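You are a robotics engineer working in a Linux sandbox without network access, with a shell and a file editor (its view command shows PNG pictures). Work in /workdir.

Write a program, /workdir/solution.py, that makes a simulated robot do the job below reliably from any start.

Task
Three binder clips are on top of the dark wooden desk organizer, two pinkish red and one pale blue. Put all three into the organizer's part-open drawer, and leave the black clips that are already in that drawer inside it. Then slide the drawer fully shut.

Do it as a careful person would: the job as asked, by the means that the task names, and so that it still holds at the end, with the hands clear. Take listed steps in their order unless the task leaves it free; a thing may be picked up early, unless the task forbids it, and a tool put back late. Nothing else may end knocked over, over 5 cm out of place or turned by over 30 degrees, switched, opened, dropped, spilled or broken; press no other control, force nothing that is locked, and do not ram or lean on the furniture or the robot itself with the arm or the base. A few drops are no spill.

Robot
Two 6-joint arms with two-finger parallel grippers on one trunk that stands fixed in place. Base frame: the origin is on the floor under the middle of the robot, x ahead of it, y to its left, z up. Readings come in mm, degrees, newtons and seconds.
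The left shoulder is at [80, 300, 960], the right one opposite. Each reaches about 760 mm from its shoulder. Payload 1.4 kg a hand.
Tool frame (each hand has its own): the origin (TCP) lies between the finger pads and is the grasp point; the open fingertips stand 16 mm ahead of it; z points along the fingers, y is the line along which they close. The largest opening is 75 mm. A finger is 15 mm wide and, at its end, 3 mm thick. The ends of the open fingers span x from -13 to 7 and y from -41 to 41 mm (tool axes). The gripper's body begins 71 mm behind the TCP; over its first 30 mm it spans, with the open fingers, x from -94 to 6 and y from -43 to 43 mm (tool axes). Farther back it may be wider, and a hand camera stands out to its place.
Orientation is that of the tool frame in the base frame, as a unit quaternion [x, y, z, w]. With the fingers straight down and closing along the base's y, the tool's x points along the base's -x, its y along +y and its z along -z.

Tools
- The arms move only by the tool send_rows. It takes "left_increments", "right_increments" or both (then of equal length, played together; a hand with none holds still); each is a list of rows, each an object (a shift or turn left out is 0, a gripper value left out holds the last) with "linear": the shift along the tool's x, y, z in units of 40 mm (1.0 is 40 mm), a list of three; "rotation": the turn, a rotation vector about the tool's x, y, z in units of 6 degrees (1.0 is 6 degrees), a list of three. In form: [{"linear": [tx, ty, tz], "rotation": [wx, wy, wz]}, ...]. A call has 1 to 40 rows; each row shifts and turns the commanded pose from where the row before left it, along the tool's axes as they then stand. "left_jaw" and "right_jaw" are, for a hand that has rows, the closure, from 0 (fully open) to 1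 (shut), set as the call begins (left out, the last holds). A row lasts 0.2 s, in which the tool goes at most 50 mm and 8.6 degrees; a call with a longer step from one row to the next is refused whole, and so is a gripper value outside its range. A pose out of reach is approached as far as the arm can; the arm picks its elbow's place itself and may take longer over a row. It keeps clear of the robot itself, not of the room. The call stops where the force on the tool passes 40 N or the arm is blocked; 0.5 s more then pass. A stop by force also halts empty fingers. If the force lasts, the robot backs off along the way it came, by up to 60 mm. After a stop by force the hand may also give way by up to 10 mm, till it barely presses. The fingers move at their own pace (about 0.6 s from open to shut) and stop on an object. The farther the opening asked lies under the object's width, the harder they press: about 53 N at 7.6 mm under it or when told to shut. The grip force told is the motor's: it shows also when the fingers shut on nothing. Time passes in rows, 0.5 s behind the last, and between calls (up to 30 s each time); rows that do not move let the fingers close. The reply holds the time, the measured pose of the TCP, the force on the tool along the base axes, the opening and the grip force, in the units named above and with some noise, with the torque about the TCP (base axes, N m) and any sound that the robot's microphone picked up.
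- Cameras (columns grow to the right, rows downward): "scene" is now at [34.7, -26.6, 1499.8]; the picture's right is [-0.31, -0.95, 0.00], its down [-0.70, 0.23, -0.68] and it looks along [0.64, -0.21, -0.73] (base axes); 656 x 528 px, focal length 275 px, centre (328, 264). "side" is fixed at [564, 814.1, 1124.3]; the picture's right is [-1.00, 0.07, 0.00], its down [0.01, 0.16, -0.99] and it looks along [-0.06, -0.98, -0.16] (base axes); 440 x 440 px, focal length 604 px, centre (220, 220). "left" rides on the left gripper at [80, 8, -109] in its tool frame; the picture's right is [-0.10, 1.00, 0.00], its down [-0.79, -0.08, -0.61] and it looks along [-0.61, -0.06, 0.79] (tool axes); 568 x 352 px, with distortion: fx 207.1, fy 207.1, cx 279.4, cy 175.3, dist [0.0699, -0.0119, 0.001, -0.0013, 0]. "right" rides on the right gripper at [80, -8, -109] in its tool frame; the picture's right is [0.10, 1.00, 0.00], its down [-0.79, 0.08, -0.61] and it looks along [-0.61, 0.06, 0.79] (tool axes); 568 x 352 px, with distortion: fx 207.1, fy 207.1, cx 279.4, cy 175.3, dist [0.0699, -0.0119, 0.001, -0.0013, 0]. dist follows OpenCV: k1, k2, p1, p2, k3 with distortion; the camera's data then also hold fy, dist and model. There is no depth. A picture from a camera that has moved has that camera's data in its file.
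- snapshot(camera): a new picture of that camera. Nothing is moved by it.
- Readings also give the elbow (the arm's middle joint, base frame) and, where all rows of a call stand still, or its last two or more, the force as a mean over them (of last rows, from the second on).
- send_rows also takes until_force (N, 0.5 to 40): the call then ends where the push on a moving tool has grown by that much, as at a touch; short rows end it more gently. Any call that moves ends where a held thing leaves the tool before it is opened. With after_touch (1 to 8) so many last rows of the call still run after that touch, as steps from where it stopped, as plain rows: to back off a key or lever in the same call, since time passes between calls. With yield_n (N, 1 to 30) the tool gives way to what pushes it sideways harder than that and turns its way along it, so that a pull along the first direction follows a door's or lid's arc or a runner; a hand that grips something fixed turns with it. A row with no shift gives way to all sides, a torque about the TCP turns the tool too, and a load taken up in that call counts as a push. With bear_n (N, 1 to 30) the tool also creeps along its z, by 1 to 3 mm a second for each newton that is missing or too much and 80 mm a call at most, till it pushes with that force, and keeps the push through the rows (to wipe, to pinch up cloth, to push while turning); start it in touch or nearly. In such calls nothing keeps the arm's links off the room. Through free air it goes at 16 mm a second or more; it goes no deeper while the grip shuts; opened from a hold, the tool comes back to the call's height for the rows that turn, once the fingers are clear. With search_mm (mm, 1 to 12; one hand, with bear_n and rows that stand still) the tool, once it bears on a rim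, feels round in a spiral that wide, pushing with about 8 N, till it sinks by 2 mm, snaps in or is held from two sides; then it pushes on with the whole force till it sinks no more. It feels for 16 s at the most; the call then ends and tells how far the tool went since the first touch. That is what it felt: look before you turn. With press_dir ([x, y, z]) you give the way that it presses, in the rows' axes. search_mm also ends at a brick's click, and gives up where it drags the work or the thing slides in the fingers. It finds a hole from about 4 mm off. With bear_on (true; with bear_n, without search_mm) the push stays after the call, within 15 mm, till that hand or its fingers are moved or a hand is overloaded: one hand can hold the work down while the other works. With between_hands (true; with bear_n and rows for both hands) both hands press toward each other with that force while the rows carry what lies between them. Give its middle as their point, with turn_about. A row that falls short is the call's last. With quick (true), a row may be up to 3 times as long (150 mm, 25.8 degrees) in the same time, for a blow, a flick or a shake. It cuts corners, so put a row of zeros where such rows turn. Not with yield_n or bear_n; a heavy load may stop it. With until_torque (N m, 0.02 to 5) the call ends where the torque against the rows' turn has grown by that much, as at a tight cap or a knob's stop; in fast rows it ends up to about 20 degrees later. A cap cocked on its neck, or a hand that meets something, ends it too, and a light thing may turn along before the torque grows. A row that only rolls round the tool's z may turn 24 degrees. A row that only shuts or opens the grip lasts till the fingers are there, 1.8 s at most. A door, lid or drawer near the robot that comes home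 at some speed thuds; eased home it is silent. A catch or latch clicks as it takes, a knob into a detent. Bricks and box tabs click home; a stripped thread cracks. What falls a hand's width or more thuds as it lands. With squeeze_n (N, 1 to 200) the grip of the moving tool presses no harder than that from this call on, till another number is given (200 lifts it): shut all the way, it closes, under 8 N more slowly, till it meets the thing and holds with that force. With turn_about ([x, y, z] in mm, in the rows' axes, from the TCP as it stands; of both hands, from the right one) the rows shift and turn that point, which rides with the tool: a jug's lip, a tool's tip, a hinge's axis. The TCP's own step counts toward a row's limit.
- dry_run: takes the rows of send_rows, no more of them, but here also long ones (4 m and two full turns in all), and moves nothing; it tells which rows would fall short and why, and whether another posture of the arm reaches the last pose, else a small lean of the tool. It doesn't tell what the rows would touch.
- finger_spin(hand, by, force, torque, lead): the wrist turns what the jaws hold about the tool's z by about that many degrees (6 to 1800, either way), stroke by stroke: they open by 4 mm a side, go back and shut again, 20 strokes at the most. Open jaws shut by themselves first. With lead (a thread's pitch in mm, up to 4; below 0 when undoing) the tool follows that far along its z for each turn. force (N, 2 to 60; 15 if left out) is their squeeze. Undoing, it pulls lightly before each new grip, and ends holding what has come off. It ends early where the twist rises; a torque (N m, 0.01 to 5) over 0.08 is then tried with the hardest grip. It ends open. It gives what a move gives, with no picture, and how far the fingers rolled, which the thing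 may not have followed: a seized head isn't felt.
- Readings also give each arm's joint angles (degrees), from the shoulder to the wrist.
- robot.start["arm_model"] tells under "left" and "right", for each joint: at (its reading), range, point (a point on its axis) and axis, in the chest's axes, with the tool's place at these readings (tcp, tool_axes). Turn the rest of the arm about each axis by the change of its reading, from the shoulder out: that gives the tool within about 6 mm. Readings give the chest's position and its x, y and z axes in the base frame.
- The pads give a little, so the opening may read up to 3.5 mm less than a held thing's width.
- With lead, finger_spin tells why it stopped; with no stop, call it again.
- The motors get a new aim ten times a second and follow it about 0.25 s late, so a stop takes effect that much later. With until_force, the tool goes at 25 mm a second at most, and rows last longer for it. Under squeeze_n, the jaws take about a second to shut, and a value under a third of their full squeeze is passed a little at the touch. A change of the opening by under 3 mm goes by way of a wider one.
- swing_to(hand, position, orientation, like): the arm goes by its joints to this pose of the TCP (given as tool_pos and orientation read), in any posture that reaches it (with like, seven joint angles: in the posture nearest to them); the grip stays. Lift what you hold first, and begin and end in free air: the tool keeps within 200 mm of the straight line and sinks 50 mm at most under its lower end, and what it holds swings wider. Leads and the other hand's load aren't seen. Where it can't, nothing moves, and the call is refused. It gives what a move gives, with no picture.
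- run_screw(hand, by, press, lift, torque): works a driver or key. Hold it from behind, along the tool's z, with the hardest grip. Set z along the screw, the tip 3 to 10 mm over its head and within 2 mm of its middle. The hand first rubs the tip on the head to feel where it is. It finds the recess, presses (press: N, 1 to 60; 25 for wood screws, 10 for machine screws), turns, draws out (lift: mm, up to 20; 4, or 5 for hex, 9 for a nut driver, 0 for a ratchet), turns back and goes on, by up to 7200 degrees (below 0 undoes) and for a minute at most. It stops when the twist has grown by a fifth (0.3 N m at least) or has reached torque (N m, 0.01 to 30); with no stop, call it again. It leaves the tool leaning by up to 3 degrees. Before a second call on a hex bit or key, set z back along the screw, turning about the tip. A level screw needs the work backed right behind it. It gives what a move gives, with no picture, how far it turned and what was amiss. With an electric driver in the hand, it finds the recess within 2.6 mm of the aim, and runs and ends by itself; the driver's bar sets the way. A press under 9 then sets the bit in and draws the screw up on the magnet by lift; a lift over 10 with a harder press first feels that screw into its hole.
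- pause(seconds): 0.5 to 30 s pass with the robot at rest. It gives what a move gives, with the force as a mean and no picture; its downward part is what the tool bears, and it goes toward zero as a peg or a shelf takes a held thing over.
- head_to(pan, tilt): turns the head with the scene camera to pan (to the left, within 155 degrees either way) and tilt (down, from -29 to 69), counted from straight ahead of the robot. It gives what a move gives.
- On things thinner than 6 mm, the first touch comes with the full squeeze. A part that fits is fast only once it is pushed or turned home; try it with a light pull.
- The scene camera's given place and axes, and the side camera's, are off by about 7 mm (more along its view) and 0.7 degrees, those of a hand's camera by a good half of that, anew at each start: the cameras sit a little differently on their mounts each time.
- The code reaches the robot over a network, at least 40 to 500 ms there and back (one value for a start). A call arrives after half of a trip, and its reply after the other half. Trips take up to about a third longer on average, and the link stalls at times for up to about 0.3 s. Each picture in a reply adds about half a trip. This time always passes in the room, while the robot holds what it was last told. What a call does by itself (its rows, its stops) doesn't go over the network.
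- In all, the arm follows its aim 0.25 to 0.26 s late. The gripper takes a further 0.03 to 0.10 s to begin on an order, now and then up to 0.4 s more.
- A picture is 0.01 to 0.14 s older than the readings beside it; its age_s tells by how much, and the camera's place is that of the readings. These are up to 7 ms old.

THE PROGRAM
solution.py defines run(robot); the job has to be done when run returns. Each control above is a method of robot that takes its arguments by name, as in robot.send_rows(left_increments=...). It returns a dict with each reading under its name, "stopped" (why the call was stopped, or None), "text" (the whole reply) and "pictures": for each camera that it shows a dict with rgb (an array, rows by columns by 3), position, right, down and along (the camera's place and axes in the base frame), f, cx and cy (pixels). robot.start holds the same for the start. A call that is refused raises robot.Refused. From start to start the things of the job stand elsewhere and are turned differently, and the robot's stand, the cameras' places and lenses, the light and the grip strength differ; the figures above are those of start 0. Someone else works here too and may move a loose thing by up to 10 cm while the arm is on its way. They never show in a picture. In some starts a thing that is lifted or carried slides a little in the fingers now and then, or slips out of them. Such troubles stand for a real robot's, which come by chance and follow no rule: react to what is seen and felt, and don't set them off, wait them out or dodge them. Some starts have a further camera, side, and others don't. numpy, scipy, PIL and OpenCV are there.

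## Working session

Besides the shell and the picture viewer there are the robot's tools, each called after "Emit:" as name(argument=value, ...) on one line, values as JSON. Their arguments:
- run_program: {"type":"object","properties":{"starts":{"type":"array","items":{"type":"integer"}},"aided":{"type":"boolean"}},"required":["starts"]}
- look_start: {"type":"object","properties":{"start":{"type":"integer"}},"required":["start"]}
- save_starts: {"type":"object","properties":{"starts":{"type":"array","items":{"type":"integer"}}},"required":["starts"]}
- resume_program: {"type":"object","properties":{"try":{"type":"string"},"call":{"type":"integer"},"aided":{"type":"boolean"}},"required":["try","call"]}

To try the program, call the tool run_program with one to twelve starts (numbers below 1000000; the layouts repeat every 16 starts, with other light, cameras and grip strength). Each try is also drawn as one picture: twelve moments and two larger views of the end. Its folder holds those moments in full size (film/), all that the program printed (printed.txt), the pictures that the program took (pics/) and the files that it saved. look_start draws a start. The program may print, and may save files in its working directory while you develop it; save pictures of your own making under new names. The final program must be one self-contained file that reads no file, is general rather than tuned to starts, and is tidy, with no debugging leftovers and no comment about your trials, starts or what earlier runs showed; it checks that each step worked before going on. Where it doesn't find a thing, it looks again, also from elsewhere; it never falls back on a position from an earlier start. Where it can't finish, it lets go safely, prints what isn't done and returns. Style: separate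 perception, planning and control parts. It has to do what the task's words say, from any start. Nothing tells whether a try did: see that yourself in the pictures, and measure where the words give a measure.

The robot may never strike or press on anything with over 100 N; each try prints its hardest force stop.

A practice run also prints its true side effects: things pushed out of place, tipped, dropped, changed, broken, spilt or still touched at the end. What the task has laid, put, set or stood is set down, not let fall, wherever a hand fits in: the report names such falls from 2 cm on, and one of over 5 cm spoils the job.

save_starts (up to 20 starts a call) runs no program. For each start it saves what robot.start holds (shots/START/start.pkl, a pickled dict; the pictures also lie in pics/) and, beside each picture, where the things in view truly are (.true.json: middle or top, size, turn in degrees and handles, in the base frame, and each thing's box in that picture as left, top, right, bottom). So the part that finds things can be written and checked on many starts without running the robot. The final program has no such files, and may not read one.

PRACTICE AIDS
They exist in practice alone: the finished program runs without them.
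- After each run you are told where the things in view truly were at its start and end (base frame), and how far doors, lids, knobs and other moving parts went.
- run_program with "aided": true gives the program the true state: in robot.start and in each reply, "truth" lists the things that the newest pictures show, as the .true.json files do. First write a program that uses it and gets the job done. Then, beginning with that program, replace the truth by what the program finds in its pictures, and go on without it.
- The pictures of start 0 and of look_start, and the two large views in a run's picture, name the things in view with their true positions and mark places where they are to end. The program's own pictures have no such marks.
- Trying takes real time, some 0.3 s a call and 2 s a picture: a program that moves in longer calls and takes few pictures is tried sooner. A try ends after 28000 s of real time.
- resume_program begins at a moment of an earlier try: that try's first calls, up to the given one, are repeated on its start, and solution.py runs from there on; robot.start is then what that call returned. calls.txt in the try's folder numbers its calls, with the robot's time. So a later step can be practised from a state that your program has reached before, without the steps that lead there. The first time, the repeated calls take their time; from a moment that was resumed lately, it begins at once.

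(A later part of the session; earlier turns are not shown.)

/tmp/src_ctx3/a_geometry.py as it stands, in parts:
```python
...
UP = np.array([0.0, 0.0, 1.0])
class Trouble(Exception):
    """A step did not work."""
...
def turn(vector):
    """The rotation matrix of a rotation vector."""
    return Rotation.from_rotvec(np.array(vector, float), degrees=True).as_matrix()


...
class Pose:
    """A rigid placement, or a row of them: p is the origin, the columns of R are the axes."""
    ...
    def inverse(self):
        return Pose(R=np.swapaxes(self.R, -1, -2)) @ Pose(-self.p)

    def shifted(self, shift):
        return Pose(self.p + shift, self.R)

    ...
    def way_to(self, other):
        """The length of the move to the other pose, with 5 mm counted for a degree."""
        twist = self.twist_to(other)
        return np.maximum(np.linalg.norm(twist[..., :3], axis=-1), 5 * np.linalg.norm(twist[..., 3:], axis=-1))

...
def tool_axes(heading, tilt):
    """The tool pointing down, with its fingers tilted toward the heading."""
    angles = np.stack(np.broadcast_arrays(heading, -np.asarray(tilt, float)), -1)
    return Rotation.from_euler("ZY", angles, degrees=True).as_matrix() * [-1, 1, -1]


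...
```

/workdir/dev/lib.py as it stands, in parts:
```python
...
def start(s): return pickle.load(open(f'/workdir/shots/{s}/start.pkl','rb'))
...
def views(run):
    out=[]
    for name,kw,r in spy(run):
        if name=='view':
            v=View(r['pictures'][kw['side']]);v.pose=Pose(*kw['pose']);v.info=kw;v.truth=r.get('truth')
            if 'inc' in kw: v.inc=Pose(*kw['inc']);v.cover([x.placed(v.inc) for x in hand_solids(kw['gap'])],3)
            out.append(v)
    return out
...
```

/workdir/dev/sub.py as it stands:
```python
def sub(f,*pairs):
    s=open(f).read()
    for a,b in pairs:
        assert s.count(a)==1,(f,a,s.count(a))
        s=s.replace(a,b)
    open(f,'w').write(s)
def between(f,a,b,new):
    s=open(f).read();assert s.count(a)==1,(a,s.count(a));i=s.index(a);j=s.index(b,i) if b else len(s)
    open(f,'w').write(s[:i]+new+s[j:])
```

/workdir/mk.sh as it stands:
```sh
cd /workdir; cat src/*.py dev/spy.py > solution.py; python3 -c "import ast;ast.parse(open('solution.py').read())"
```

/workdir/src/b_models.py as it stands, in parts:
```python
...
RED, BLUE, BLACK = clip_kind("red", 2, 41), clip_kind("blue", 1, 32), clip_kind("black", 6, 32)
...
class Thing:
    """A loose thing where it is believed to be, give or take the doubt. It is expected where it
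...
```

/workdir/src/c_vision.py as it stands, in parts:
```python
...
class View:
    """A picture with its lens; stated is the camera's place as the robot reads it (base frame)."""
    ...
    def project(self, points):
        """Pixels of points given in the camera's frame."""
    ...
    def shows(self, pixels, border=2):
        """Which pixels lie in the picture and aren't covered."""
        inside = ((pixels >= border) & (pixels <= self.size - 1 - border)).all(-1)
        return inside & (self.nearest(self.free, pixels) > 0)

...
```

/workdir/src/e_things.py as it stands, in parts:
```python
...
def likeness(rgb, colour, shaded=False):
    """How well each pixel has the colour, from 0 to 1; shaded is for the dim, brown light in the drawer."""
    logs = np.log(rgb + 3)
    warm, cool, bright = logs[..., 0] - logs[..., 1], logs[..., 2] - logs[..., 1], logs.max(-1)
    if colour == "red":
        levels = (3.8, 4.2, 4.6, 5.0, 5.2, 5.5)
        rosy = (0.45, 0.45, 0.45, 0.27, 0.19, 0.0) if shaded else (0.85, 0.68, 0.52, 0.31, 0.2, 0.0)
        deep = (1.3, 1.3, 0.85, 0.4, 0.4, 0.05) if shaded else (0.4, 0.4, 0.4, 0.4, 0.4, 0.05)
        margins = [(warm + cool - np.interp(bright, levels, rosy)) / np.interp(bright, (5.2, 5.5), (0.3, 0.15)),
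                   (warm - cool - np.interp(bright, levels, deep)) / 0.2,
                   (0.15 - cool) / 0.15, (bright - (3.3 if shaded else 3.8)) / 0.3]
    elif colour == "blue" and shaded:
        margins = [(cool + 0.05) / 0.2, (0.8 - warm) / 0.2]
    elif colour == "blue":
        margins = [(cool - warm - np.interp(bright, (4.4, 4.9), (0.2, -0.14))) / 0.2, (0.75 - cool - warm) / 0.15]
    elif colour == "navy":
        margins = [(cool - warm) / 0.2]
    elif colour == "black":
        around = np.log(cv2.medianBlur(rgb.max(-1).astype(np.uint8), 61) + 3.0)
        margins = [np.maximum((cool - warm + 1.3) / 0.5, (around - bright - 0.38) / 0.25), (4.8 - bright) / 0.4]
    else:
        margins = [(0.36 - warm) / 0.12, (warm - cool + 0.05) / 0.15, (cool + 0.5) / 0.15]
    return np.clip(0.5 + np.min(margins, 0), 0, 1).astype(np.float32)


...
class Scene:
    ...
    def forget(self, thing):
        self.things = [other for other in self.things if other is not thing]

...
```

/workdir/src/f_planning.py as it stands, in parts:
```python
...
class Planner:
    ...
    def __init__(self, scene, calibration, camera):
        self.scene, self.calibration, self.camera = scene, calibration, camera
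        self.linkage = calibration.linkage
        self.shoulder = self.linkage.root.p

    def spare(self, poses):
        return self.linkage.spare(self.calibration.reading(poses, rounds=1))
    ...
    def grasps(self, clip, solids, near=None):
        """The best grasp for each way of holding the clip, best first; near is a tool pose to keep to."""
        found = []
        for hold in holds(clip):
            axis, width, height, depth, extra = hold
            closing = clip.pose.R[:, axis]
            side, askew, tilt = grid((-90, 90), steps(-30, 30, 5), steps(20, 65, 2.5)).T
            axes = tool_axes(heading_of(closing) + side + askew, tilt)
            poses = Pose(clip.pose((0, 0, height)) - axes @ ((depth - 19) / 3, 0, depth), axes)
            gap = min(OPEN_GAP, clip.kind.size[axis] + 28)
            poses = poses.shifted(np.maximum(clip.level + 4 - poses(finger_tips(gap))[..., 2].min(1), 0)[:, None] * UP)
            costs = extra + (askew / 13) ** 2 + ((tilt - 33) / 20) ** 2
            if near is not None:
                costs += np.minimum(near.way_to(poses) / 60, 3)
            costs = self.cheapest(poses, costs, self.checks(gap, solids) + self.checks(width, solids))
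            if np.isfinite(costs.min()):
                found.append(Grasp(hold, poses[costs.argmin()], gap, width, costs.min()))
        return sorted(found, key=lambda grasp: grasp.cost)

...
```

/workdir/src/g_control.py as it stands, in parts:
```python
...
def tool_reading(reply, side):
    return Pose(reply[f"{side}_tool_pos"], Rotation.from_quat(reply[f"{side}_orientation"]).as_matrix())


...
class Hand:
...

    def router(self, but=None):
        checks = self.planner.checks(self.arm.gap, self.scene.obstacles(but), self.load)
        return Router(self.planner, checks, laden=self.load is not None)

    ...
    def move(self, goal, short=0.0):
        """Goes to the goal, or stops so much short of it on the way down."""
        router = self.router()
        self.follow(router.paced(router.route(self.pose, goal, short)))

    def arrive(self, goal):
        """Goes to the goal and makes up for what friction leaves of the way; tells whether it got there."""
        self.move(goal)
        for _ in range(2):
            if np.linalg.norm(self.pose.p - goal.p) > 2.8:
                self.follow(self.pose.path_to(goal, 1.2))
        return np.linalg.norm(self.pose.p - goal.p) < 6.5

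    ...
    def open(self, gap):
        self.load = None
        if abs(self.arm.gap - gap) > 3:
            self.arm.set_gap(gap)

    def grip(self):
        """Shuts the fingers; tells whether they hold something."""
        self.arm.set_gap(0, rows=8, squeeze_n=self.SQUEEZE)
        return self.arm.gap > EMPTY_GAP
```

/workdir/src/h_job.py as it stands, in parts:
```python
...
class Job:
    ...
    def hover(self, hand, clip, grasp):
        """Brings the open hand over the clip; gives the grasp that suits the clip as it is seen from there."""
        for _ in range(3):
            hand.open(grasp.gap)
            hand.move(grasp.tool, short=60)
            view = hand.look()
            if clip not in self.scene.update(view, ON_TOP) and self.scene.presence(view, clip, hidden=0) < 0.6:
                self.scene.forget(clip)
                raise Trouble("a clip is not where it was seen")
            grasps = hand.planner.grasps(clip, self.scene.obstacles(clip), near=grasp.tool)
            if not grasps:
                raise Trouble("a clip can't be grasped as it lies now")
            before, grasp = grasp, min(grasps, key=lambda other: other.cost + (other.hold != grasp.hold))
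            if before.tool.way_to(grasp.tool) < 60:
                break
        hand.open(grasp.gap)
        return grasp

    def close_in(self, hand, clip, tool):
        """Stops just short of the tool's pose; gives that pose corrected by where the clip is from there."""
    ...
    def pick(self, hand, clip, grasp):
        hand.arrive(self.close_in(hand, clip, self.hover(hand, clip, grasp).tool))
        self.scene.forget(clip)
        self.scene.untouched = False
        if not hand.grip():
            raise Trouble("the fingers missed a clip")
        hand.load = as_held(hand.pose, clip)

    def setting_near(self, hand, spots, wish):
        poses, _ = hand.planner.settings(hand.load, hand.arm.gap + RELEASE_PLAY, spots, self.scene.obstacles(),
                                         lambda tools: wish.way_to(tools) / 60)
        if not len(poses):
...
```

```bash
cd /workdir; cp -r src /tmp/src_ctx4; cat > /tmp/e1.py <<'E'
exec(open('dev/sub.py').read())
sub('src/e_things.py',
 ('''        margins = [(cool - warm - np.interp(bright, (4.4, 4.9), (0.2, -0.14))) / 0.2, (0.75 - cool - warm) / 0.15]''',
  '''        margins = [(cool - warm - np.interp(bright, (4.4, 4.9, 5.3), (0.2, -0.14, -0.23))) / 0.2,
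                   (0.75 - cool - warm) / 0.15]'''))
sub('src/f_planning.py',
 ('''        self.shoulder = self.linkage.root.p
''','''        self.shoulder = self.linkage.root.p
        self.failed_grasps = []
'''),
 ('''            if near is not None:
                costs += np.minimum''','''            costs += 2 * sum(tool.way_to(poses) < 100 for tool in self.failed_grasps)
            if near is not None:
                costs += np.minimum'''))
sub('src/g_control.py',
 ('''    def router(self, but=None):''','''    def overlooking_height(self, tool, thing):
        """A height above the tool's pose from which the camera has the whole thing in view."""
        for height in (60, 45):
            corners = (self.stated @ tool.shifted(height * UP).inverse() @ thing.pose)(thing.kind.corners)
            if self.first_view.shows(self.first_view.project(corners), 8).all():
                return height
        return 30

    def router(self, but=None):'''))
sub('src/h_job.py',
 ('hand.move(grasp.tool, short=60)','hand.move(grasp.tool, short=hand.overlooking_height(grasp.tool, clip))'),
 ('''        hand.arrive(self.close_in(hand, clip, self.hover(hand, clip, grasp).tool))
        self.scene.forget(clip)
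        self.scene.untouched = False
        if not hand.grip():
            raise Trouble("the fingers missed a clip")
        hand.load''','''        try:
            hand.arrive(self.close_in(hand, clip, self.hover(hand, clip, grasp).tool))
            self.scene.forget(clip)
            self.scene.untouched = False
            if not hand.grip():
                raise Trouble("the fingers missed a clip")
        except Trouble:
            hand.planner.failed_grasps.append(grasp.tool)
            raise
        hand.load'''))
E
python3 /tmp/e1.py; cat > /tmp/t10.py <<'E'
import sys; sys.path.insert(0,'/workdir/dev')
from lib import *
v=views('013_start51')[3];st=start(0);V=View(st['pictures']['right']);stated=V.stated.inverse()@tool_reading(st,'right')
for t in (30,40,45,50,55,60,65):
  for hold in ((30,5),(32,10)):
    ax=tool_axes(0,t);tool=Pose(np.array([0,0,hold[0]])-ax@((hold[1]-19)/3,0,hold[1]),ax);o=[]
    for yaw in (0,90):
        c=Thing(RED,Pose(R=turn(UP*yaw)))
        for h in (60,45,30): o.append(V.project((stated@tool.shifted(h*UP).inverse()@c.pose)(RED.corners))[:,1].min())
    print(t,hold,np.round(o))
E
python3 /tmp/t10.py; python3 dev/det.py 012 013 | cut -c1-260
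```

```text
30 (30, 5) [49. 64. 80. 59. 74. 89.]
30 (32, 10) [43. 58. 73. 54. 68. 83.]
40 (30, 5) [32. 52. 72. 42. 61. 81.]
40 (32, 10) [25. 45. 65. 36. 55. 74.]
45 (30, 5) [23. 46. 69. 34. 56. 77.]
45 (32, 10) [17. 39. 62. 28. 49. 70.]
50 (30, 5) [15. 41. 67. 26. 50. 74.]
50 (32, 10) [ 8. 34. 59. 19. 43. 66.]
55 (30, 5) [ 8. 37. 65. 18. 45. 71.]
55 (32, 10) [-0. 29. 57. 11. 37. 63.]
60 (30, 5) [ 0. 34. 65. 10. 41. 69.]
60 (32, 10) [-8. 25. 56.  2. 32. 61.]
65 (30, 5) [-6. 31. 65.  3. 37. 68.]
65 (32, 10) [-15.  22.  55.  -5.  28.  59.]
start33 n33 
start36 n21 
start37 n37 
start39 n31 
start40 n31 9r Fr[-55 180  18] d5; 10r Fr[-56 172  18] d8
start46 n30 
start48 n26 
start50 n26 
start51 n40 
start54 n26 
start57 n31 
start58 n30 
start59 n49 
start60 n24 
start61 n22 14r Mr[ 33 142  18]
start63 n23 
start68 n25 
start69 n37 
```

```bash
cd /workdir; sed -i 's/self.first_view.project(corners), 8)/self.first_view.project(corners), 15)/' src/g_control.py; sh mk.sh
```

```text
(no output)
```

Emit:
run_program(starts=[67,77,65,71,72,78,75,85,88,93,83,92], aided=true)

```text
start 67: the program ran to its end; ended at 389 s after 85 calls; force stops 0; side effects: none; picture: runs/014_start67/film.png
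truly, at the start (base frame, mm): binder clip middle [713.0, 90.0, 858.0], turned -141.0 degrees; clip drawer top [568.0, -171.0, 766.0], turned -92.0 degrees; binder clip middle [633.0, 17.0, 858.0], turned 9.0 degrees; binder clip middle [640.0, 85.0, 858.0], turned -166.0 degrees; clip drawer middle [539.0, -170.0, 782.0], slid to 80.0 (shut 0.0, open 110.0); glasses case lid middle [607.0, -127.0, 870.0], turned to -0.0 degrees (shut 0.0, open 100.0); binder clip middle [560.0, -201.0, 784.0], turned -10.0 degrees; glasses case middle [607.0, -127.0, 850.0], turned -88.0 degrees; binder clip middle [563.0, -81.0, 784.0], turned -90.0 degrees; binder clip middle [582.0, -141.0, 784.0], turned -50.0 degrees; binder clip middle [579.0, -261.0, 784.0], turned 30.0 degrees
truly, at the end (base frame, mm): binder clip middle [619.0, -78.0, 784.0], turned -98.0 degrees; clip drawer top [648.0, -173.0, 766.0], turned -92.0 degrees; binder clip middle [610.0, -149.0, 784.0], turned -2.0 degrees; binder clip middle [619.0, -241.0, 784.0], turned 177.0 degrees; clip drawer middle [619.0, -172.0, 782.0], slid to 0.0 (shut 0.0, open 110.0); staple remover middle [641.0, -457.0, 800.0], turned -160.0 degrees; glasses case lid middle [607.0, -127.0, 870.0], turned to -0.0 degrees (shut 0.0, open 100.0)
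truly, parts that move: clip drawer slides from 0 (shut) to 110 (open) mm: 80 at the start, -0 to 80 on the way, 0 at the end; glasses case lid turns from 0 (shut) to 100 (open) degrees: -0 at the start, -0 to -0 on the way, -0 at the end; stamp drawer slides from 0 (shut) to 110 (open) mm: 0 at the start, 0 to 0 on the way, 0 at the end; writing board slides from 0 (shut) to 300 (open) mm: 0 at the start, 0 to 0 on the way, 0 at the end
Done: the three clips are in the drawer and it is shut.

start 77: the program ran to its end; ended at 424 s after 94 calls; force stops 0; side effects: none; picture: runs/014_start77/film.png
truly, at the start (base frame, mm): binder clip middle [692.0, 118.0, 858.0], turned -163.0 degrees; clip drawer top [568.0, -171.0, 766.0], turned -92.0 degrees; binder clip middle [591.0, 107.0, 858.0], turned -147.0 degrees; binder clip middle [665.0, 56.0, 858.0], turned 2.0 degrees; clip drawer middle [539.0, -170.0, 782.0], slid to 80.0 (shut 0.0, open 110.0); glasses case lid middle [607.0, -127.0, 870.0], turned to -0.0 degrees (shut 0.0, open 100.0); glasses case middle [607.0, -127.0, 850.0], turned -88.0 degrees; binder clip middle [560.0, -201.0, 784.0], turned -10.0 degrees; binder clip middle [563.0, -81.0, 784.0], turned -90.0 degrees; binder clip middle [582.0, -141.0, 784.0], turned -50.0 degrees; binder clip middle [579.0, -261.0, 784.0], turned 30.0 degrees; stamp drawer middle [627.0, 128.0, 782.0], slid to 0.0 (shut 0.0, open 110.0)
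truly, at the end (base frame, mm): binder clip middle [617.0, -116.0, 784.0], turned 175.0 degrees; binder clip middle [607.0, -262.0, 784.0], turned 175.0 degrees; binder clip middle [606.0, -156.0, 784.0], turned -5.0 degrees; clip drawer middle [619.0, -172.0, 782.0], slid to 0.0 (shut 0.0, open 110.0); staple remover middle [641.0, -457.0, 800.0], turned -160.0 degrees; glasses case lid middle [607.0, -127.0, 870.0], turned to -0.0 degrees (shut 0.0, open 100.0)
truly, parts that move: clip drawer slides from 0 (shut) to 110 (open) mm: 80 at the start, -0 to 80 on the way, 0 at the end; glasses case lid turns from 0 (shut) to 100 (open) degrees: -0 at the start, -0 to -0 on the way, -0 at the end; stamp drawer slides from 0 (shut) to 110 (open) mm: 0 at the start, 0 to 0 on the way, 0 at the end; writing board slides from 0 (shut) to 300 (open) mm: 0 at the start, 0 to 0 on the way, 0 at the end
Done: the three clips are in the drawer and it is shut.

start 65: the program ran to its end; ended at 425 s after 93 calls; force stops 0; side effects: none; picture: runs/014_start65/film.png
truly, at the start (base frame, mm): binder clip middle [665.0, 184.0, 858.0], turned -140.0 degrees; clip drawer top [568.0, -221.0, 766.0], turned -92.0 degrees; binder clip middle [638.0, -48.0, 858.0], turned -140.0 degrees; binder clip middle [585.0, 52.0, 858.0], turned 166.0 degrees; clip drawer middle [539.0, -220.0, 782.0], slid to 80.0 (shut 0.0, open 110.0); glasses case lid middle [607.0, -177.0, 870.0], turned to -0.0 degrees (shut 0.0, open 100.0); glasses case middle [607.0, -177.0, 850.0], turned -88.0 degrees; binder clip middle [563.0, -131.0, 784.0], turned -90.0 degrees; binder clip middle [560.0, -251.0, 784.0], turned -10.0 degrees; binder clip middle [582.0,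 -191.0, 784.0], turned -50.0 degrees; binder clip middle [579.0, -311.0, 784.0], turned 30.0 degrees
truly, at the end (base frame, mm): binder clip middle [618.0, -208.0, 784.0], turned -179.0 degrees; binder clip middle [611.0, -166.0, 784.0], turned -178.0 degrees; binder clip middle [611.0, -293.0, 784.0], turned -176.0 degrees; clip drawer middle [619.0, -222.0, 782.0], slid to 0.0 (shut 0.0, open 110.0); glasses case lid middle [607.0, -177.0, 870.0], turned to -0.0 degrees (shut 0.0, open 100.0); glasses case middle [607.0, -177.0, 850.0], turned -88.0 degrees; staple remover middle [641.0, -507.0, 800.0], turned -160.0 degrees
truly, parts that move: clip drawer slides from 0 (shut) to 110 (open) mm: 80 at the start, -0 to 80 on the way, 0 at the end; glasses case lid turns from 0 (shut) to 100 (open) degrees: -0 at the start, -0 to -0 on the way, -0 at the end; stamp drawer slides from 0 (shut) to 110 (open) mm: 0 at the start, 0 to 0 on the way, 0 at the end; berry box wall-side flap turns from -88 (shut) to 175 (open) degrees: 22 at the start, 22 to 22 on the way, 22 at the end; writing board slides from 0 (shut) to 300 (open) mm: 0 at the start, 0 to 0 on the way, 0 at the end
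Done: the three clips are in the drawer and it is shut.

start 71: the program ran to its end; ended at 445 s after 95 calls; force stops 0; side effects: none; picture: runs/014_start71/film.png
truly, at the start (base frame, mm): binder clip middle [693.0, 62.0, 858.0], turned 107.0 degrees; clip drawer top [568.0, -221.0, 766.0], turned -92.0 degrees; binder clip middle [582.0, 160.0, 858.0], turned 108.0 degrees; binder clip middle [612.0, 19.0, 858.0], turned -155.0 degrees; clip drawer middle [539.0, -220.0, 782.0], slid to 80.0 (shut 0.0, open 110.0); glasses case lid middle [607.0, -177.0, 870.0], turned to -0.0 degrees (shut 0.0, open 100.0); glasses case middle [607.0, -177.0, 850.0], turned -88.0 degrees; binder clip middle [563.0, -131.0, 784.0], turned -90.0 degrees; binder clip middle [560.0, -251.0, 784.0], turned -10.0 degrees; binder clip middle [582.0, -191.0, 784.0], turned -50.0 degrees; binder clip middle [579.0, -311.0, 784.0], turned 30.0 degrees
truly, at the end (base frame, mm): binder clip middle [614.0, -165.0, 784.0], turned 1.0 degrees; binder clip middle [607.0, -320.0, 784.0], turned 91.0 degrees; binder clip middle [616.0, -208.0, 784.0], turned -178.0 degrees; clip drawer middle [619.0, -222.0, 782.0], slid to 0.0 (shut 0.0, open 110.0); glasses case lid middle [607.0, -177.0, 870.0], turned to -0.0 degrees (shut 0.0, open 100.0); glasses case middle [607.0, -177.0, 850.0], turned -88.0 degrees; staple remover middle [641.0, -507.0, 800.0], turned -160.0 degrees
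truly, parts that move: clip drawer slides from 0 (shut) to 110 (open) mm: 80 at the start, -0 to 80 on the way, 0 at the end; glasses case lid turns from 0 (shut) to 100 (open) degrees: -0 at the start, -0 to -0 on the way, -0 at the end; stamp drawer slides from 0 (shut) to 110 (open) mm: 0 at the start, 0 to 0 on the way, 0 at the end; writing board slides from 0 (shut) to 300 (open) mm: 0 at the start, 0 to 0 on the way, 0 at the end
Done: the three clips are in the drawer and it is shut.

start 72: the program ran to its end; ended at 349 s after 77 calls; force stops 0; side effects: none; picture: runs/014_start72/film.png
truly, at the start (base frame, mm): binder clip middle [626.0, 115.0, 858.0], turned 26.0 degrees; clip drawer top [568.0, -221.0, 766.0], turned -92.0 degrees; binder clip middle [667.0, 21.0, 858.0], turned -74.0 degrees; binder clip middle [585.0, 34.0, 858.0], turned -85.0 degrees; clip drawer middle [539.0, -220.0, 782.0], slid to 80.0 (shut 0.0, open 110.0); glasses case lid middle [607.0, -177.0, 870.0], turned to -0.0 degrees (shut 0.0, open 100.0); glasses case middle [607.0, -177.0, 850.0], turned -88.0 degrees; binder clip middle [563.0, -131.0, 784.0], turned -90.0 degrees; binder clip middle [560.0, -251.0, 784.0], turned -10.0 degrees; binder clip middle [582.0, -191.0, 784.0], turned -50.0 degrees; binder clip middle [579.0, -311.0, 784.0], turned 30.0 degrees; desk organizer middle [655.0, -73.0, 798.0], turned -92.0 degrees
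truly, at the end (base frame, mm): binder clip middle [613.0, -290.0, 784.0], turned -9.0 degrees; binder clip middle [620.0, -167.0, 784.0], turned -94.0 degrees; binder clip middle [616.0, -206.0, 784.0], turned -91.0 degrees; clip drawer middle [619.0, -222.0, 782.0], slid to 0.0 (shut 0.0, open 110.0); glasses case lid middle [607.0, -177.0, 870.0], turned to -0.0 degrees (shut 0.0, open 100.0); glasses case middle [607.0, -177.0, 850.0], turned -88.0 degrees; staple remover middle [641.0, -507.0, 800.0], turned -160.0 degrees
truly, parts that move: clip drawer slides from 0 (shut) to 110 (open) mm: 80 at the start, -0 to 80 on the way, 0 at the end; glasses case lid turns from 0 (shut) to 100 (open) degrees: -0 at the start, -0 to -0 on the way, -0 at the end; stamp drawer slides from 0 (shut) to 110 (open) mm: 0 at the start, 0 to 0 on the way, 0 at the end; writing board slides from 0 (shut) to 300 (open) mm: 0 at the start, 0 to 0 on the way, 0 at the end
Done: the three clips are in the drawer and it is shut.

start 78: the program ran to its end; ended at 353 s after 80 calls; force stops 0; side effects: none; picture: runs/014_start78/film.png
truly, at the start (base frame, mm): binder clip middle [659.0, 269.0, 858.0], turned 80.0 degrees; clip drawer top [618.0, -121.0, 766.0], turned -92.0 degrees; binder clip middle [635.0, 180.0, 858.0], turned -107.0 degrees; binder clip middle [651.0, 70.0, 858.0], turned -2.0 degrees; clip drawer middle [589.0, -120.0, 782.0], slid to 80.0 (shut 0.0, open 110.0); glasses case lid middle [657.0, -77.0, 870.0], turned to -0.0 degrees (shut 0.0, open 100.0); binder clip middle [610.0, -151.0, 784.0], turned -10.0 degrees; binder clip middle [613.0, -31.0, 784.0], turned -90.0 degrees; glasses case middle [657.0, -77.0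, 850.0], turned -88.0 degrees
truly, at the end (base frame, mm): binder clip middle [661.0, -25.0, 784.0], turned 90.0 degrees; clip drawer top [698.0, -123.0, 766.0], turned -92.0 degrees; binder clip middle [670.0, -71.0, 784.0], turned -110.0 degrees; binder clip middle [662.0, -192.0, 784.0], turned -4.0 degrees; clip drawer middle [669.0, -122.0, 782.0], slid to 0.0 (shut 0.0, open 110.0)
truly, parts that move: clip drawer slides from 0 (shut) to 110 (open) mm: 80 at the start, -0 to 80.9 on the way, 0 at the end; glasses case lid turns from 0 (shut) to 100 (open) degrees: -0 at the start, -0 to -0 on the way, -0 at the end; stamp drawer slides from 0 (shut) to 110 (open) mm: 0 at the start, 0 to 0 on the way, 0 at the end; writing board slides from 0 (shut) to 300 (open) mm: 0 at the start, 0 to 0 on the way, 0 at the end; berry box wall-side flap turns from -88 (shut) to 175 (open) degrees: 22 at the start, 22 to 22 on the way, 22 at the end
Done: the three clips are in the drawer and it is shut.

start 75: the program ran to its end; ended at 337 s after 76 calls; force stops 0; side effects: none; picture: runs/014_start75/film.png
truly, at the start (base frame, mm): binder clip middle [708.0, 230.0, 858.0], turned 92.0 degrees; clip drawer top [568.0, -121.0, 766.0], turned -92.0 degrees; binder clip middle [667.0, 281.0, 858.0], turned -95.0 degrees; binder clip middle [672.0, 124.0, 858.0], turned -47.0 degrees; clip drawer middle [539.0, -120.0, 782.0], slid to 80.0 (shut 0.0, open 110.0); glasses case lid middle [607.0, -77.0, 870.0], turned to -0.0 degrees (shut 0.0, open 100.0); binder clip middle [560.0, -151.0, 784.0], turned -10.0 degrees; glasses case middle [607.0, -77.0, 850.0], turned -88.0 degrees; binder clip middle [563.0, -31.0, 784.0], turned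 -90.0 degrees; binder clip middle [582.0, -91.0, 784.0], turned -50.0 degrees; binder clip middle [579.0, -211.0, 784.0], turned 30.0 degrees
truly, at the end (base frame, mm): binder clip middle [603.0, -24.0, 784.0], turned 85.0 degrees; binder clip middle [619.0, -73.0, 784.0], turned -95.0 degrees; binder clip middle [623.0, -115.0, 784.0], turned -5.0 degrees; clip drawer middle [619.0, -122.0, 782.0], slid to 0.0 (shut 0.0, open 110.0); staple remover middle [641.0, -407.0, 800.0], turned -160.0 degrees
truly, parts that move: clip drawer slides from 0 (shut) to 110 (open) mm: 80 at the start, -0 to 80 on the way, 0 at the end; glasses case lid turns from 0 (shut) to 100 (open) degrees: -0 at the start, -0 to -0 on the way, -0 at the end; stamp drawer slides from 0 (shut) to 110 (open) mm: 0 at the start, 0 to 0 on the way, 0 at the end; berry box wall-side flap turns from -88 (shut) to 175 (open) degrees: 22 at the start, 22 to 22 on the way, 22 at the end; writing board slides from 0 (shut) to 300 (open) mm: 0 at the start, 0 to 0 on the way, 0 at the end
Done: the three clips are in the drawer and it is shut.

start 85: the program ran to its end; ended at 523 s after 110 calls; force stops 0; side effects: none; picture: runs/014_start85/film.png
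truly, at the start (base frame, mm): binder clip middle [668.0, 134.0, 858.0], turned -175.0 degrees; clip drawer top [568.0, -221.0, 766.0], turned -92.0 degrees; binder clip middle [583.0, 33.0, 858.0], turned -96.0 degrees; binder clip middle [723.0, 84.0, 858.0], turned 144.0 degrees; clip drawer middle [539.0, -220.0, 782.0], slid to 80.0 (shut 0.0, open 110.0); glasses case lid middle [607.0, -177.0, 870.0], turned to -0.0 degrees (shut 0.0, open 100.0); glasses case middle [607.0, -177.0, 850.0], turned -88.0 degrees; binder clip middle [560.0, -251.0, 784.0], turned -10.0 degrees; binder clip middle [563.0, -131.0, 784.0], turned -90.0 degrees; binder clip middle [582.0, -191.0, 784.0], turned -50.0 degrees; binder clip middle [579.0, -311.0, 784.0], turned 30.0 degrees
truly, at the end (base frame, mm): binder clip middle [614.0, -292.0, 784.0], turned 180.0 degrees; binder clip middle [616.0, -216.0, 784.0], turned -92.0 degrees; binder clip middle [619.0, -174.0, 784.0], turned -178.0 degrees; clip drawer middle [619.0, -222.0, 782.0], slid to 0.0 (shut 0.0, open 110.0); glasses case lid middle [608.0, -177.0, 870.0], turned to -0.0 degrees (shut 0.0, open 100.0); glasses case middle [608.0, -177.0, 850.0], turned -88.0 degrees; staple remover middle [641.0, -507.0, 800.0], turned -160.0 degrees
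truly, parts that move: clip drawer slides from 0 (shut) to 110 (open) mm: 80 at the start, -0 to 80 on the way, 0 at the end; glasses case lid turns from 0 (shut) to 100 (open) degrees: -0 at the start, -0 to -0 on the way, -0 at the end; stamp drawer slides from 0 (shut) to 110 (open) mm: 0 at the start, 0 to 0 on the way, 0 at the end; berry box wall-side flap turns from -88 (shut) to 175 (open) degrees: 22 at the start, 22 to 22 on the way, 22 at the end; writing board slides from 0 (shut) to 300 (open) mm: 0 at the start, 0 to 0 on the way, 0 at the end
Done: the three clips are in the drawer and it is shut.

start 88: the program ran to its end; ended at 414 s after 86 calls; force stops 0; side effects: none; picture: runs/014_start88/film.png
truly, at the start (base frame, mm): binder clip middle [626.0, 115.0, 858.0], turned 26.0 degrees; clip drawer top [568.0, -221.0, 766.0], turned -92.0 degrees; binder clip middle [667.0, 21.0, 858.0], turned -74.0 degrees; binder clip middle [585.0, 34.0, 858.0], turned -85.0 degrees; clip drawer middle [539.0, -220.0, 782.0], slid to 80.0 (shut 0.0, open 110.0); glasses case lid middle [607.0, -177.0, 870.0], turned to -0.0 degrees (shut 0.0, open 100.0); glasses case middle [607.0, -177.0, 850.0], turned -88.0 degrees; binder clip middle [563.0, -131.0, 784.0], turned -90.0 degrees; binder clip middle [560.0, -251.0, 784.0], turned -10.0 degrees; binder clip middle [582.0, -191.0, 784.0], turned -50.0 degrees; binder clip middle [579.0, -311.0, 784.0], turned 30.0 degrees
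truly, at the end (base frame, mm): binder clip middle [627.0, -209.0, 784.0], turned -4.0 degrees; binder clip middle [611.0, -172.0, 784.0], turned -92.0 degrees; binder clip middle [613.0, -293.0, 784.0], turned -92.0 degrees; clip drawer middle [619.0, -222.0, 782.0], slid to 0.0 (shut 0.0, open 110.0); glasses case lid middle [607.0, -177.0, 870.0], turned to -0.0 degrees (shut 0.0, open 100.0); glasses case middle [607.0, -177.0, 850.0], turned -88.0 degrees; staple remover middle [641.0, -507.0, 800.0], turned -160.0 degrees
truly, parts that move: clip drawer slides from 0 (shut) to 110 (open) mm: 80 at the start, -0 to 80 on the way, 0 at the end; glasses case lid turns from 0 (shut) to 100 (open) degrees: -0 at the start, -0 to -0 on the way, -0 at the end; stamp drawer slides from 0 (shut) to 110 (open) mm: 0 at the start, 0 to 0 on the way, 0 at the end; writing board slides from 0 (shut) to 300 (open) mm: 0 at the start, 0 to 0 on the way, 0 at the end
Done: the three clips are in the drawer and it is shut.

start 93: the program ran to its end; ended at 364 s after 77 calls; force stops 0; side effects: none; picture: runs/014_start93/film.png
truly, at the start (base frame, mm): binder clip middle [692.0, 118.0, 858.0], turned -163.0 degrees; clip drawer top [568.0, -171.0, 766.0], turned -92.0 degrees; binder clip middle [591.0, 107.0, 858.0], turned -147.0 degrees; binder clip middle [665.0, 56.0, 858.0], turned 2.0 degrees; clip drawer middle [539.0, -170.0, 782.0], slid to 80.0 (shut 0.0, open 110.0); glasses case lid middle [607.0, -127.0, 870.0], turned to -0.0 degrees (shut 0.0, open 100.0); glasses case middle [607.0, -127.0, 850.0], turned -88.0 degrees; binder clip middle [563.0, -81.0, 784.0], turned -90.0 degrees; binder clip middle [560.0, -201.0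, 784.0], turned -10.0 degrees; binder clip middle [582.0, -141.0, 784.0], turned -50.0 degrees; binder clip middle [579.0, -261.0, 784.0], turned 30.0 degrees; stamp drawer middle [627.0, 128.0, 782.0], slid to 0.0 (shut 0.0, open 110.0)
truly, at the end (base frame, mm): binder clip middle [622.0, -123.0, 784.0], turned 170.0 degrees; clip drawer top [648.0, -173.0, 766.0], turned -92.0 degrees; binder clip middle [615.0, -248.0, 784.0], turned 176.0 degrees; binder clip middle [612.0, -156.0, 784.0], turned 6.0 degrees; clip drawer middle [619.0, -172.0, 782.0], slid to 0.0 (shut 0.0, open 110.0); staple remover middle [641.0, -457.0, 800.0], turned -160.0 degrees; glasses case lid middle [607.0, -127.0, 870.0], turned to -0.0 degrees (shut 0.0, open 100.0)
truly, parts that move: clip drawer slides from 0 (shut) to 110 (open) mm: 80 at the start, -0 to 80.3 on the way, 0 at the end; glasses case lid turns from 0 (shut) to 100 (open) degrees: -0 at the start, -0 to -0 on the way, -0 at the end; stamp drawer slides from 0 (shut) to 110 (open) mm: 0 at the start, 0 to 0 on the way, 0 at the end; writing board slides from 0 (shut) to 300 (open) mm: 0 at the start, 0 to 0 on the way, 0 at the end
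Done: the three clips are in the drawer and it is shut.

start 83: the program ran to its end; ended at 379 s after 78 calls; force stops 0; side effects: none; picture: runs/014_start83/film.png
truly, at the start (base frame, mm): binder clip middle [713.0, 90.0, 858.0], turned -141.0 degrees; clip drawer top [568.0, -171.0, 766.0], turned -92.0 degrees; binder clip middle [633.0, 17.0, 858.0], turned 9.0 degrees; binder clip middle [640.0, 85.0, 858.0], turned -166.0 degrees; clip drawer middle [539.0, -170.0, 782.0], slid to 80.0 (shut 0.0, open 110.0); glasses case lid middle [607.0, -127.0, 870.0], turned to -0.0 degrees (shut 0.0, open 100.0); binder clip middle [560.0, -201.0, 784.0], turned -10.0 degrees; glasses case middle [607.0, -127.0, 850.0], turned -88.0 degrees; binder clip middle [563.0, -81.0, 784.0], turned -90.0 degrees; binder clip middle [582.0, -141.0, 784.0], turned -50.0 degrees; binder clip middle [579.0, -261.0, 784.0], turned 30.0 degrees; stamp drawer middle [627.0, 128.0, 782.0], slid to 0.0 (shut 0.0, open 110.0)
truly, at the end (base frame, mm): binder clip middle [611.0, -74.0, 784.0], turned -131.0 degrees; clip drawer top [648.0, -173.0, 766.0], turned -92.0 degrees; binder clip middle [606.0, -268.0, 784.0], turned -2.0 degrees; binder clip middle [624.0, -157.0, 784.0], turned 179.0 degrees; clip drawer middle [619.0, -172.0, 782.0], slid to 0.0 (shut 0.0, open 110.0); staple remover middle [641.0, -457.0, 800.0], turned -160.0 degrees; glasses case lid middle [607.0, -127.0, 870.0], turned to -0.0 degrees (shut 0.0, open 100.0)
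truly, parts that move: clip drawer slides from 0 (shut) to 110 (open) mm: 80 at the start, -0 to 80 on the way, 0 at the end; glasses case lid turns from 0 (shut) to 100 (open) degrees: -0 at the start, -0 to -0 on the way, -0 at the end; stamp drawer slides from 0 (shut) to 110 (open) mm: 0 at the start, 0 to 0 on the way, 0 at the end; writing board slides from 0 (shut) to 300 (open) mm: 0 at the start, 0 to 0 on the way, 0 at the end
Done: the three clips are in the drawer and it is shut.

start 92: the program ran to its end; ended at 404 s after 79 calls; force stops 0; side effects: none; picture: runs/014_start92/film.png
truly, at the start (base frame, mm): binder clip middle [578.0, 182.0, 858.0], turned -102.0 degrees; clip drawer top [568.0, -171.0, 766.0], turned -92.0 degrees; binder clip middle [615.0, 74.0, 858.0], turned 77.0 degrees; binder clip middle [608.0, 7.0, 858.0], turned -50.0 degrees; clip drawer middle [539.0, -170.0, 782.0], slid to 80.0 (shut 0.0, open 110.0); glasses case lid middle [607.0, -127.0, 870.0], turned to -0.0 degrees (shut 0.0, open 100.0); glasses case middle [607.0, -127.0, 850.0], turned -88.0 degrees; binder clip middle [563.0, -81.0, 784.0], turned -90.0 degrees; binder clip middle [560.0, -201.0, 784.0], turned -10.0 degrees; binder clip middle [582.0, -141.0, 784.0], turned -50.0 degrees; binder clip middle [579.0, -261.0, 784.0], turned 30.0 degrees
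truly, at the end (base frame, mm): binder clip middle [640.0, -128.0, 786.0], turned -107.0 degrees; clip drawer top [648.0, -173.0, 766.0], turned -91.0 degrees; binder clip middle [608.0, -65.0, 784.0], turned 88.0 degrees; binder clip middle [611.0, -264.0, 784.0], turned -93.0 degrees; clip drawer middle [619.0, -172.0, 782.0], slid to 0.0 (shut 0.0, open 110.0); staple remover middle [641.0, -457.0, 800.0], turned -160.0 degrees; glasses case lid middle [607.0, -127.0, 870.0], turned to -0.0 degrees (shut 0.0, open 100.0)
truly, parts that move: clip drawer slides from 0 (shut) to 110 (open) mm: 80 at the start, -0 to 80.1 on the way, 0 at the end; glasses case lid turns from 0 (shut) to 100 (open) degrees: -0 at the start, -0 to -0 on the way, -0 at the end; stamp drawer slides from 0 (shut) to 110 (open) mm: 0 at the start, 0 to 0 on the way, 0 at the end; writing board slides from 0 (shut) to 300 (open) mm: 0 at the start, 0 to 0 on the way, 0 at the end
Done: the three clips are in the drawer and it is shut.
```

```bash
cd /workdir; grep -H "TROUBLE\|STOPPED\|NOT ARR\|SOUND\|REFUSED\|FAILED\|NOFIT" runs/014*/trace.txt | cut -c10-200; echo; grep -H "  setting" runs/014*/trace.txt | awk '{print $(NF-2), $NF}' | sort -n | head -12 | tr '\n' ';'; echo; grep -n "PLAN\|setting\|open\|GRIP" runs/014_start92/trace.txt | cut -c1-170
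```

```text
start65/trace.txt:V16 right [-126.9 -137.2   -8. ] h3 t35 sup 0.73/371 op 79.6 corr [0.1 0.2 0.7] load NOFIT
start65/trace.txt:V21 right [-128.8  -94.9   -4.1] h3 t35 sup 0.74/376 op 80.0 corr [-0.4  0.3  0.1] load NOFIT
start67/trace.txt:V6 right [-124.9 -220.3   -7.9] h0 t44 sup 0.51/297 op 80.3 corr [-0.3  0.  -0.4] load NOFIT
start67/trace.txt:V11 right [-126.3 -129.8   -9. ] h-0 t35 sup 0.69/359 op 79.8 corr [0.3 0.7 0.8] load NOFIT
start67/trace.txt:V17 left [-129.3  -45.5    3. ] h-5 t44 sup 0.65/316 op 80.3 corr [-1.1  2.9  1.7] load NOFIT
start71/trace.txt:V6 right [-126.9 -246.9   -3.7] h3 t44 sup 0.46/240 op 80.8 corr [ 0.   1.7 -0.8] load NOFIT
start71/trace.txt:V11 right [-122.  -136.4   -9.3] h3 t35 sup 0.66/341 op 80.5 corr [ 0.3  0.7 -0.3] load NOFIT
start71/trace.txt:V21 right [-128.   -93.1   -9.9] h3 t29 sup 0.72/334 op 80.3 corr [ 0.7 -0.6  0.2] load NOFIT
start72/trace.txt:V11 right [-129.5 -136.5   -4.8] h-0 t40 sup 0.55/366 op 80.6 corr [-0.1  0.5  0.6] load NOFIT
start72/trace.txt:V16 right [-121.7  -93.4   -6.8] h-0 t45 sup 0.56/349 op 80.2 corr [0.  0.6 0.3] load NOFIT
start75/trace.txt:SOUND 0]] head pan, tilt: [-0.1, 48.1] heard: thud
start77/trace.txt:V6 right [-124.8 -240.8  -12.9] h-3 t34 sup 0.58/305 op 80.9 corr [0.1 0.7 0.4] load NOFIT
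start77/trace.txt:V21 right [-127.8  -93.5  -10.5] h-3 t35 sup 0.63/392 op 80.3 corr [0.2 0.5 0.4] load NOFIT
start78/trace.txt:V16 left [-137.5  -51.9   -2.3] h0 t35 sup 0.70/385 op 81.5 corr [ 1.2  0.7 -0. ] load NOFIT
start78/trace.txt:SOUND 0]] head pan, tilt: [-0.1, 48.1] heard: thud
start83/trace.txt:SOUND .0]] head pan, tilt: [0.0, 47.9] heard: thud
start85/trace.txt:V26 right [-125.6 -103.8   -8.1] h3 t35 sup 0.68/353 op 79.5 corr [0.3 0.3 0.2] load NOFIT
start85/trace.txt:SOUND 0]] head pan, tilt: [-0.1, 48.1] heard: thud
start88/trace.txt:V11 right [-120.8 -135.7    2.7] h0 t45 sup 0.52/308 op 80.4 corr [0.1 0.9 0.2] load NOFIT
start92/trace.txt:V11 right [-128.  -241.2   -5.8] h-3 t34 sup 0.55/295 op 80.9 corr [0.6 0.8 0. ] load NOFIT
start93/trace.txt:V11 right [-128.6 -135.5   -7.4] h-4 t44 sup 0.57/323 op 80.5 corr [-0.   0.3  0.4] load NOFIT
start93/trace.txt:V16 left [-130.5  -99.    -5.5] h-9 t44 sup 0.59/301 op 80.1 corr [-2.3 -2.1 -0.5] load NOFIT

2.0 11.0;3.8 11.0;4.5 11.0;4.9 7.0;5.1 11.0;5.1 3.0;5.1 7.0;5.2 11.0;5.2 3.0;5.2 7.0;5.3 3.0;5.3 3.0;
14:PLAN left red[-84 204   0] y80 d2.3 (0, 16.0, 32, 10, 0.8) [-91.7 205.6  38.8] h-10 t32 0.8 -> [-118.1  -98.   -28.5] h-15 t45 6.8 19s
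15:  open 69 -> 69.2 [-162.3  173.5  150.3] h2 t20
19:  open 69 -> 69.2 [-91.  203.5  98.4] h-9 t32
24:  GRIP gap 15.9 [-91.4 205.   34.8] h-10 t32
25:  setting [-118.9  -97.8  -28. ] h-15 t45 clear 5.1 fall 11.0
29:  setting [-121.8  -97.8  -28.5] h-15 t40 clear 5.6 fall 11.0
34:  open 28 -> 27.8 [-122.1  -96.7  -30. ] h-15 t40
39:PLAN right red[-51  29   0] y132 d2.7 (0, 16.0, 32, 10, 0.8) [-57.5  22.5  37.3] h42 t42 2.5 -> [-122.5 -240.6  -31.4] h-3 t35 3.3 17s
41:  open 69 -> 68.9 [-373.1 -387.1  171.6] h-25 t9
45:  open 69 -> 68.9 [-56.5  23.1  95.4] h42 t43
50:  GRIP gap 15.7 [-52.3  26.1  33.8] h42 t42
51:  setting [-121.5 -240.7  -33.7] h-3 t35 clear 9.2 fall 3.0
55:  setting [-122.  -240.6  -33.5] h-3 t35 clear 8.9 fall 3.0
59:  open 28 -> 27.9 [-121.7 -240.9  -33.2] h-3 t35
64:PLAN left blu[-43  98   0] y76 d1.8 (0, 16.0, 32, 10, 0.8) [-50.8 100.4  38.1] h-14 t37 0.9 -> [-127.6  -52.4  -32.1] h3 t35 5.7 14s
66:  open 60 -> 59.6 [-372.8  431.2  180.4] h19 t9
70:  open 60 -> 59.6 [-49.7 102.   96.9] h-13 t38
77:  GRIP gap 12.2 [-49.9  95.   34.9] h-13 t37
78:  setting [-128.9  -45.5  -29.6] h3 t35 clear 5.6 fall 7.0
82:  setting [-128.   -45.6  -32.6] h3 t35 clear 5.2 fall 7.0
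85:  setting [-130.   -43.4  -38.2] h-6 t30 clear 2.0 fall 11.0
87:  open 24 -> 24.2 [-129.9  -43.2  -39.3] h-6 t30
99:  open 0 -> 0.2 [-129.3 -151.1   56.5] h-50 t15
```

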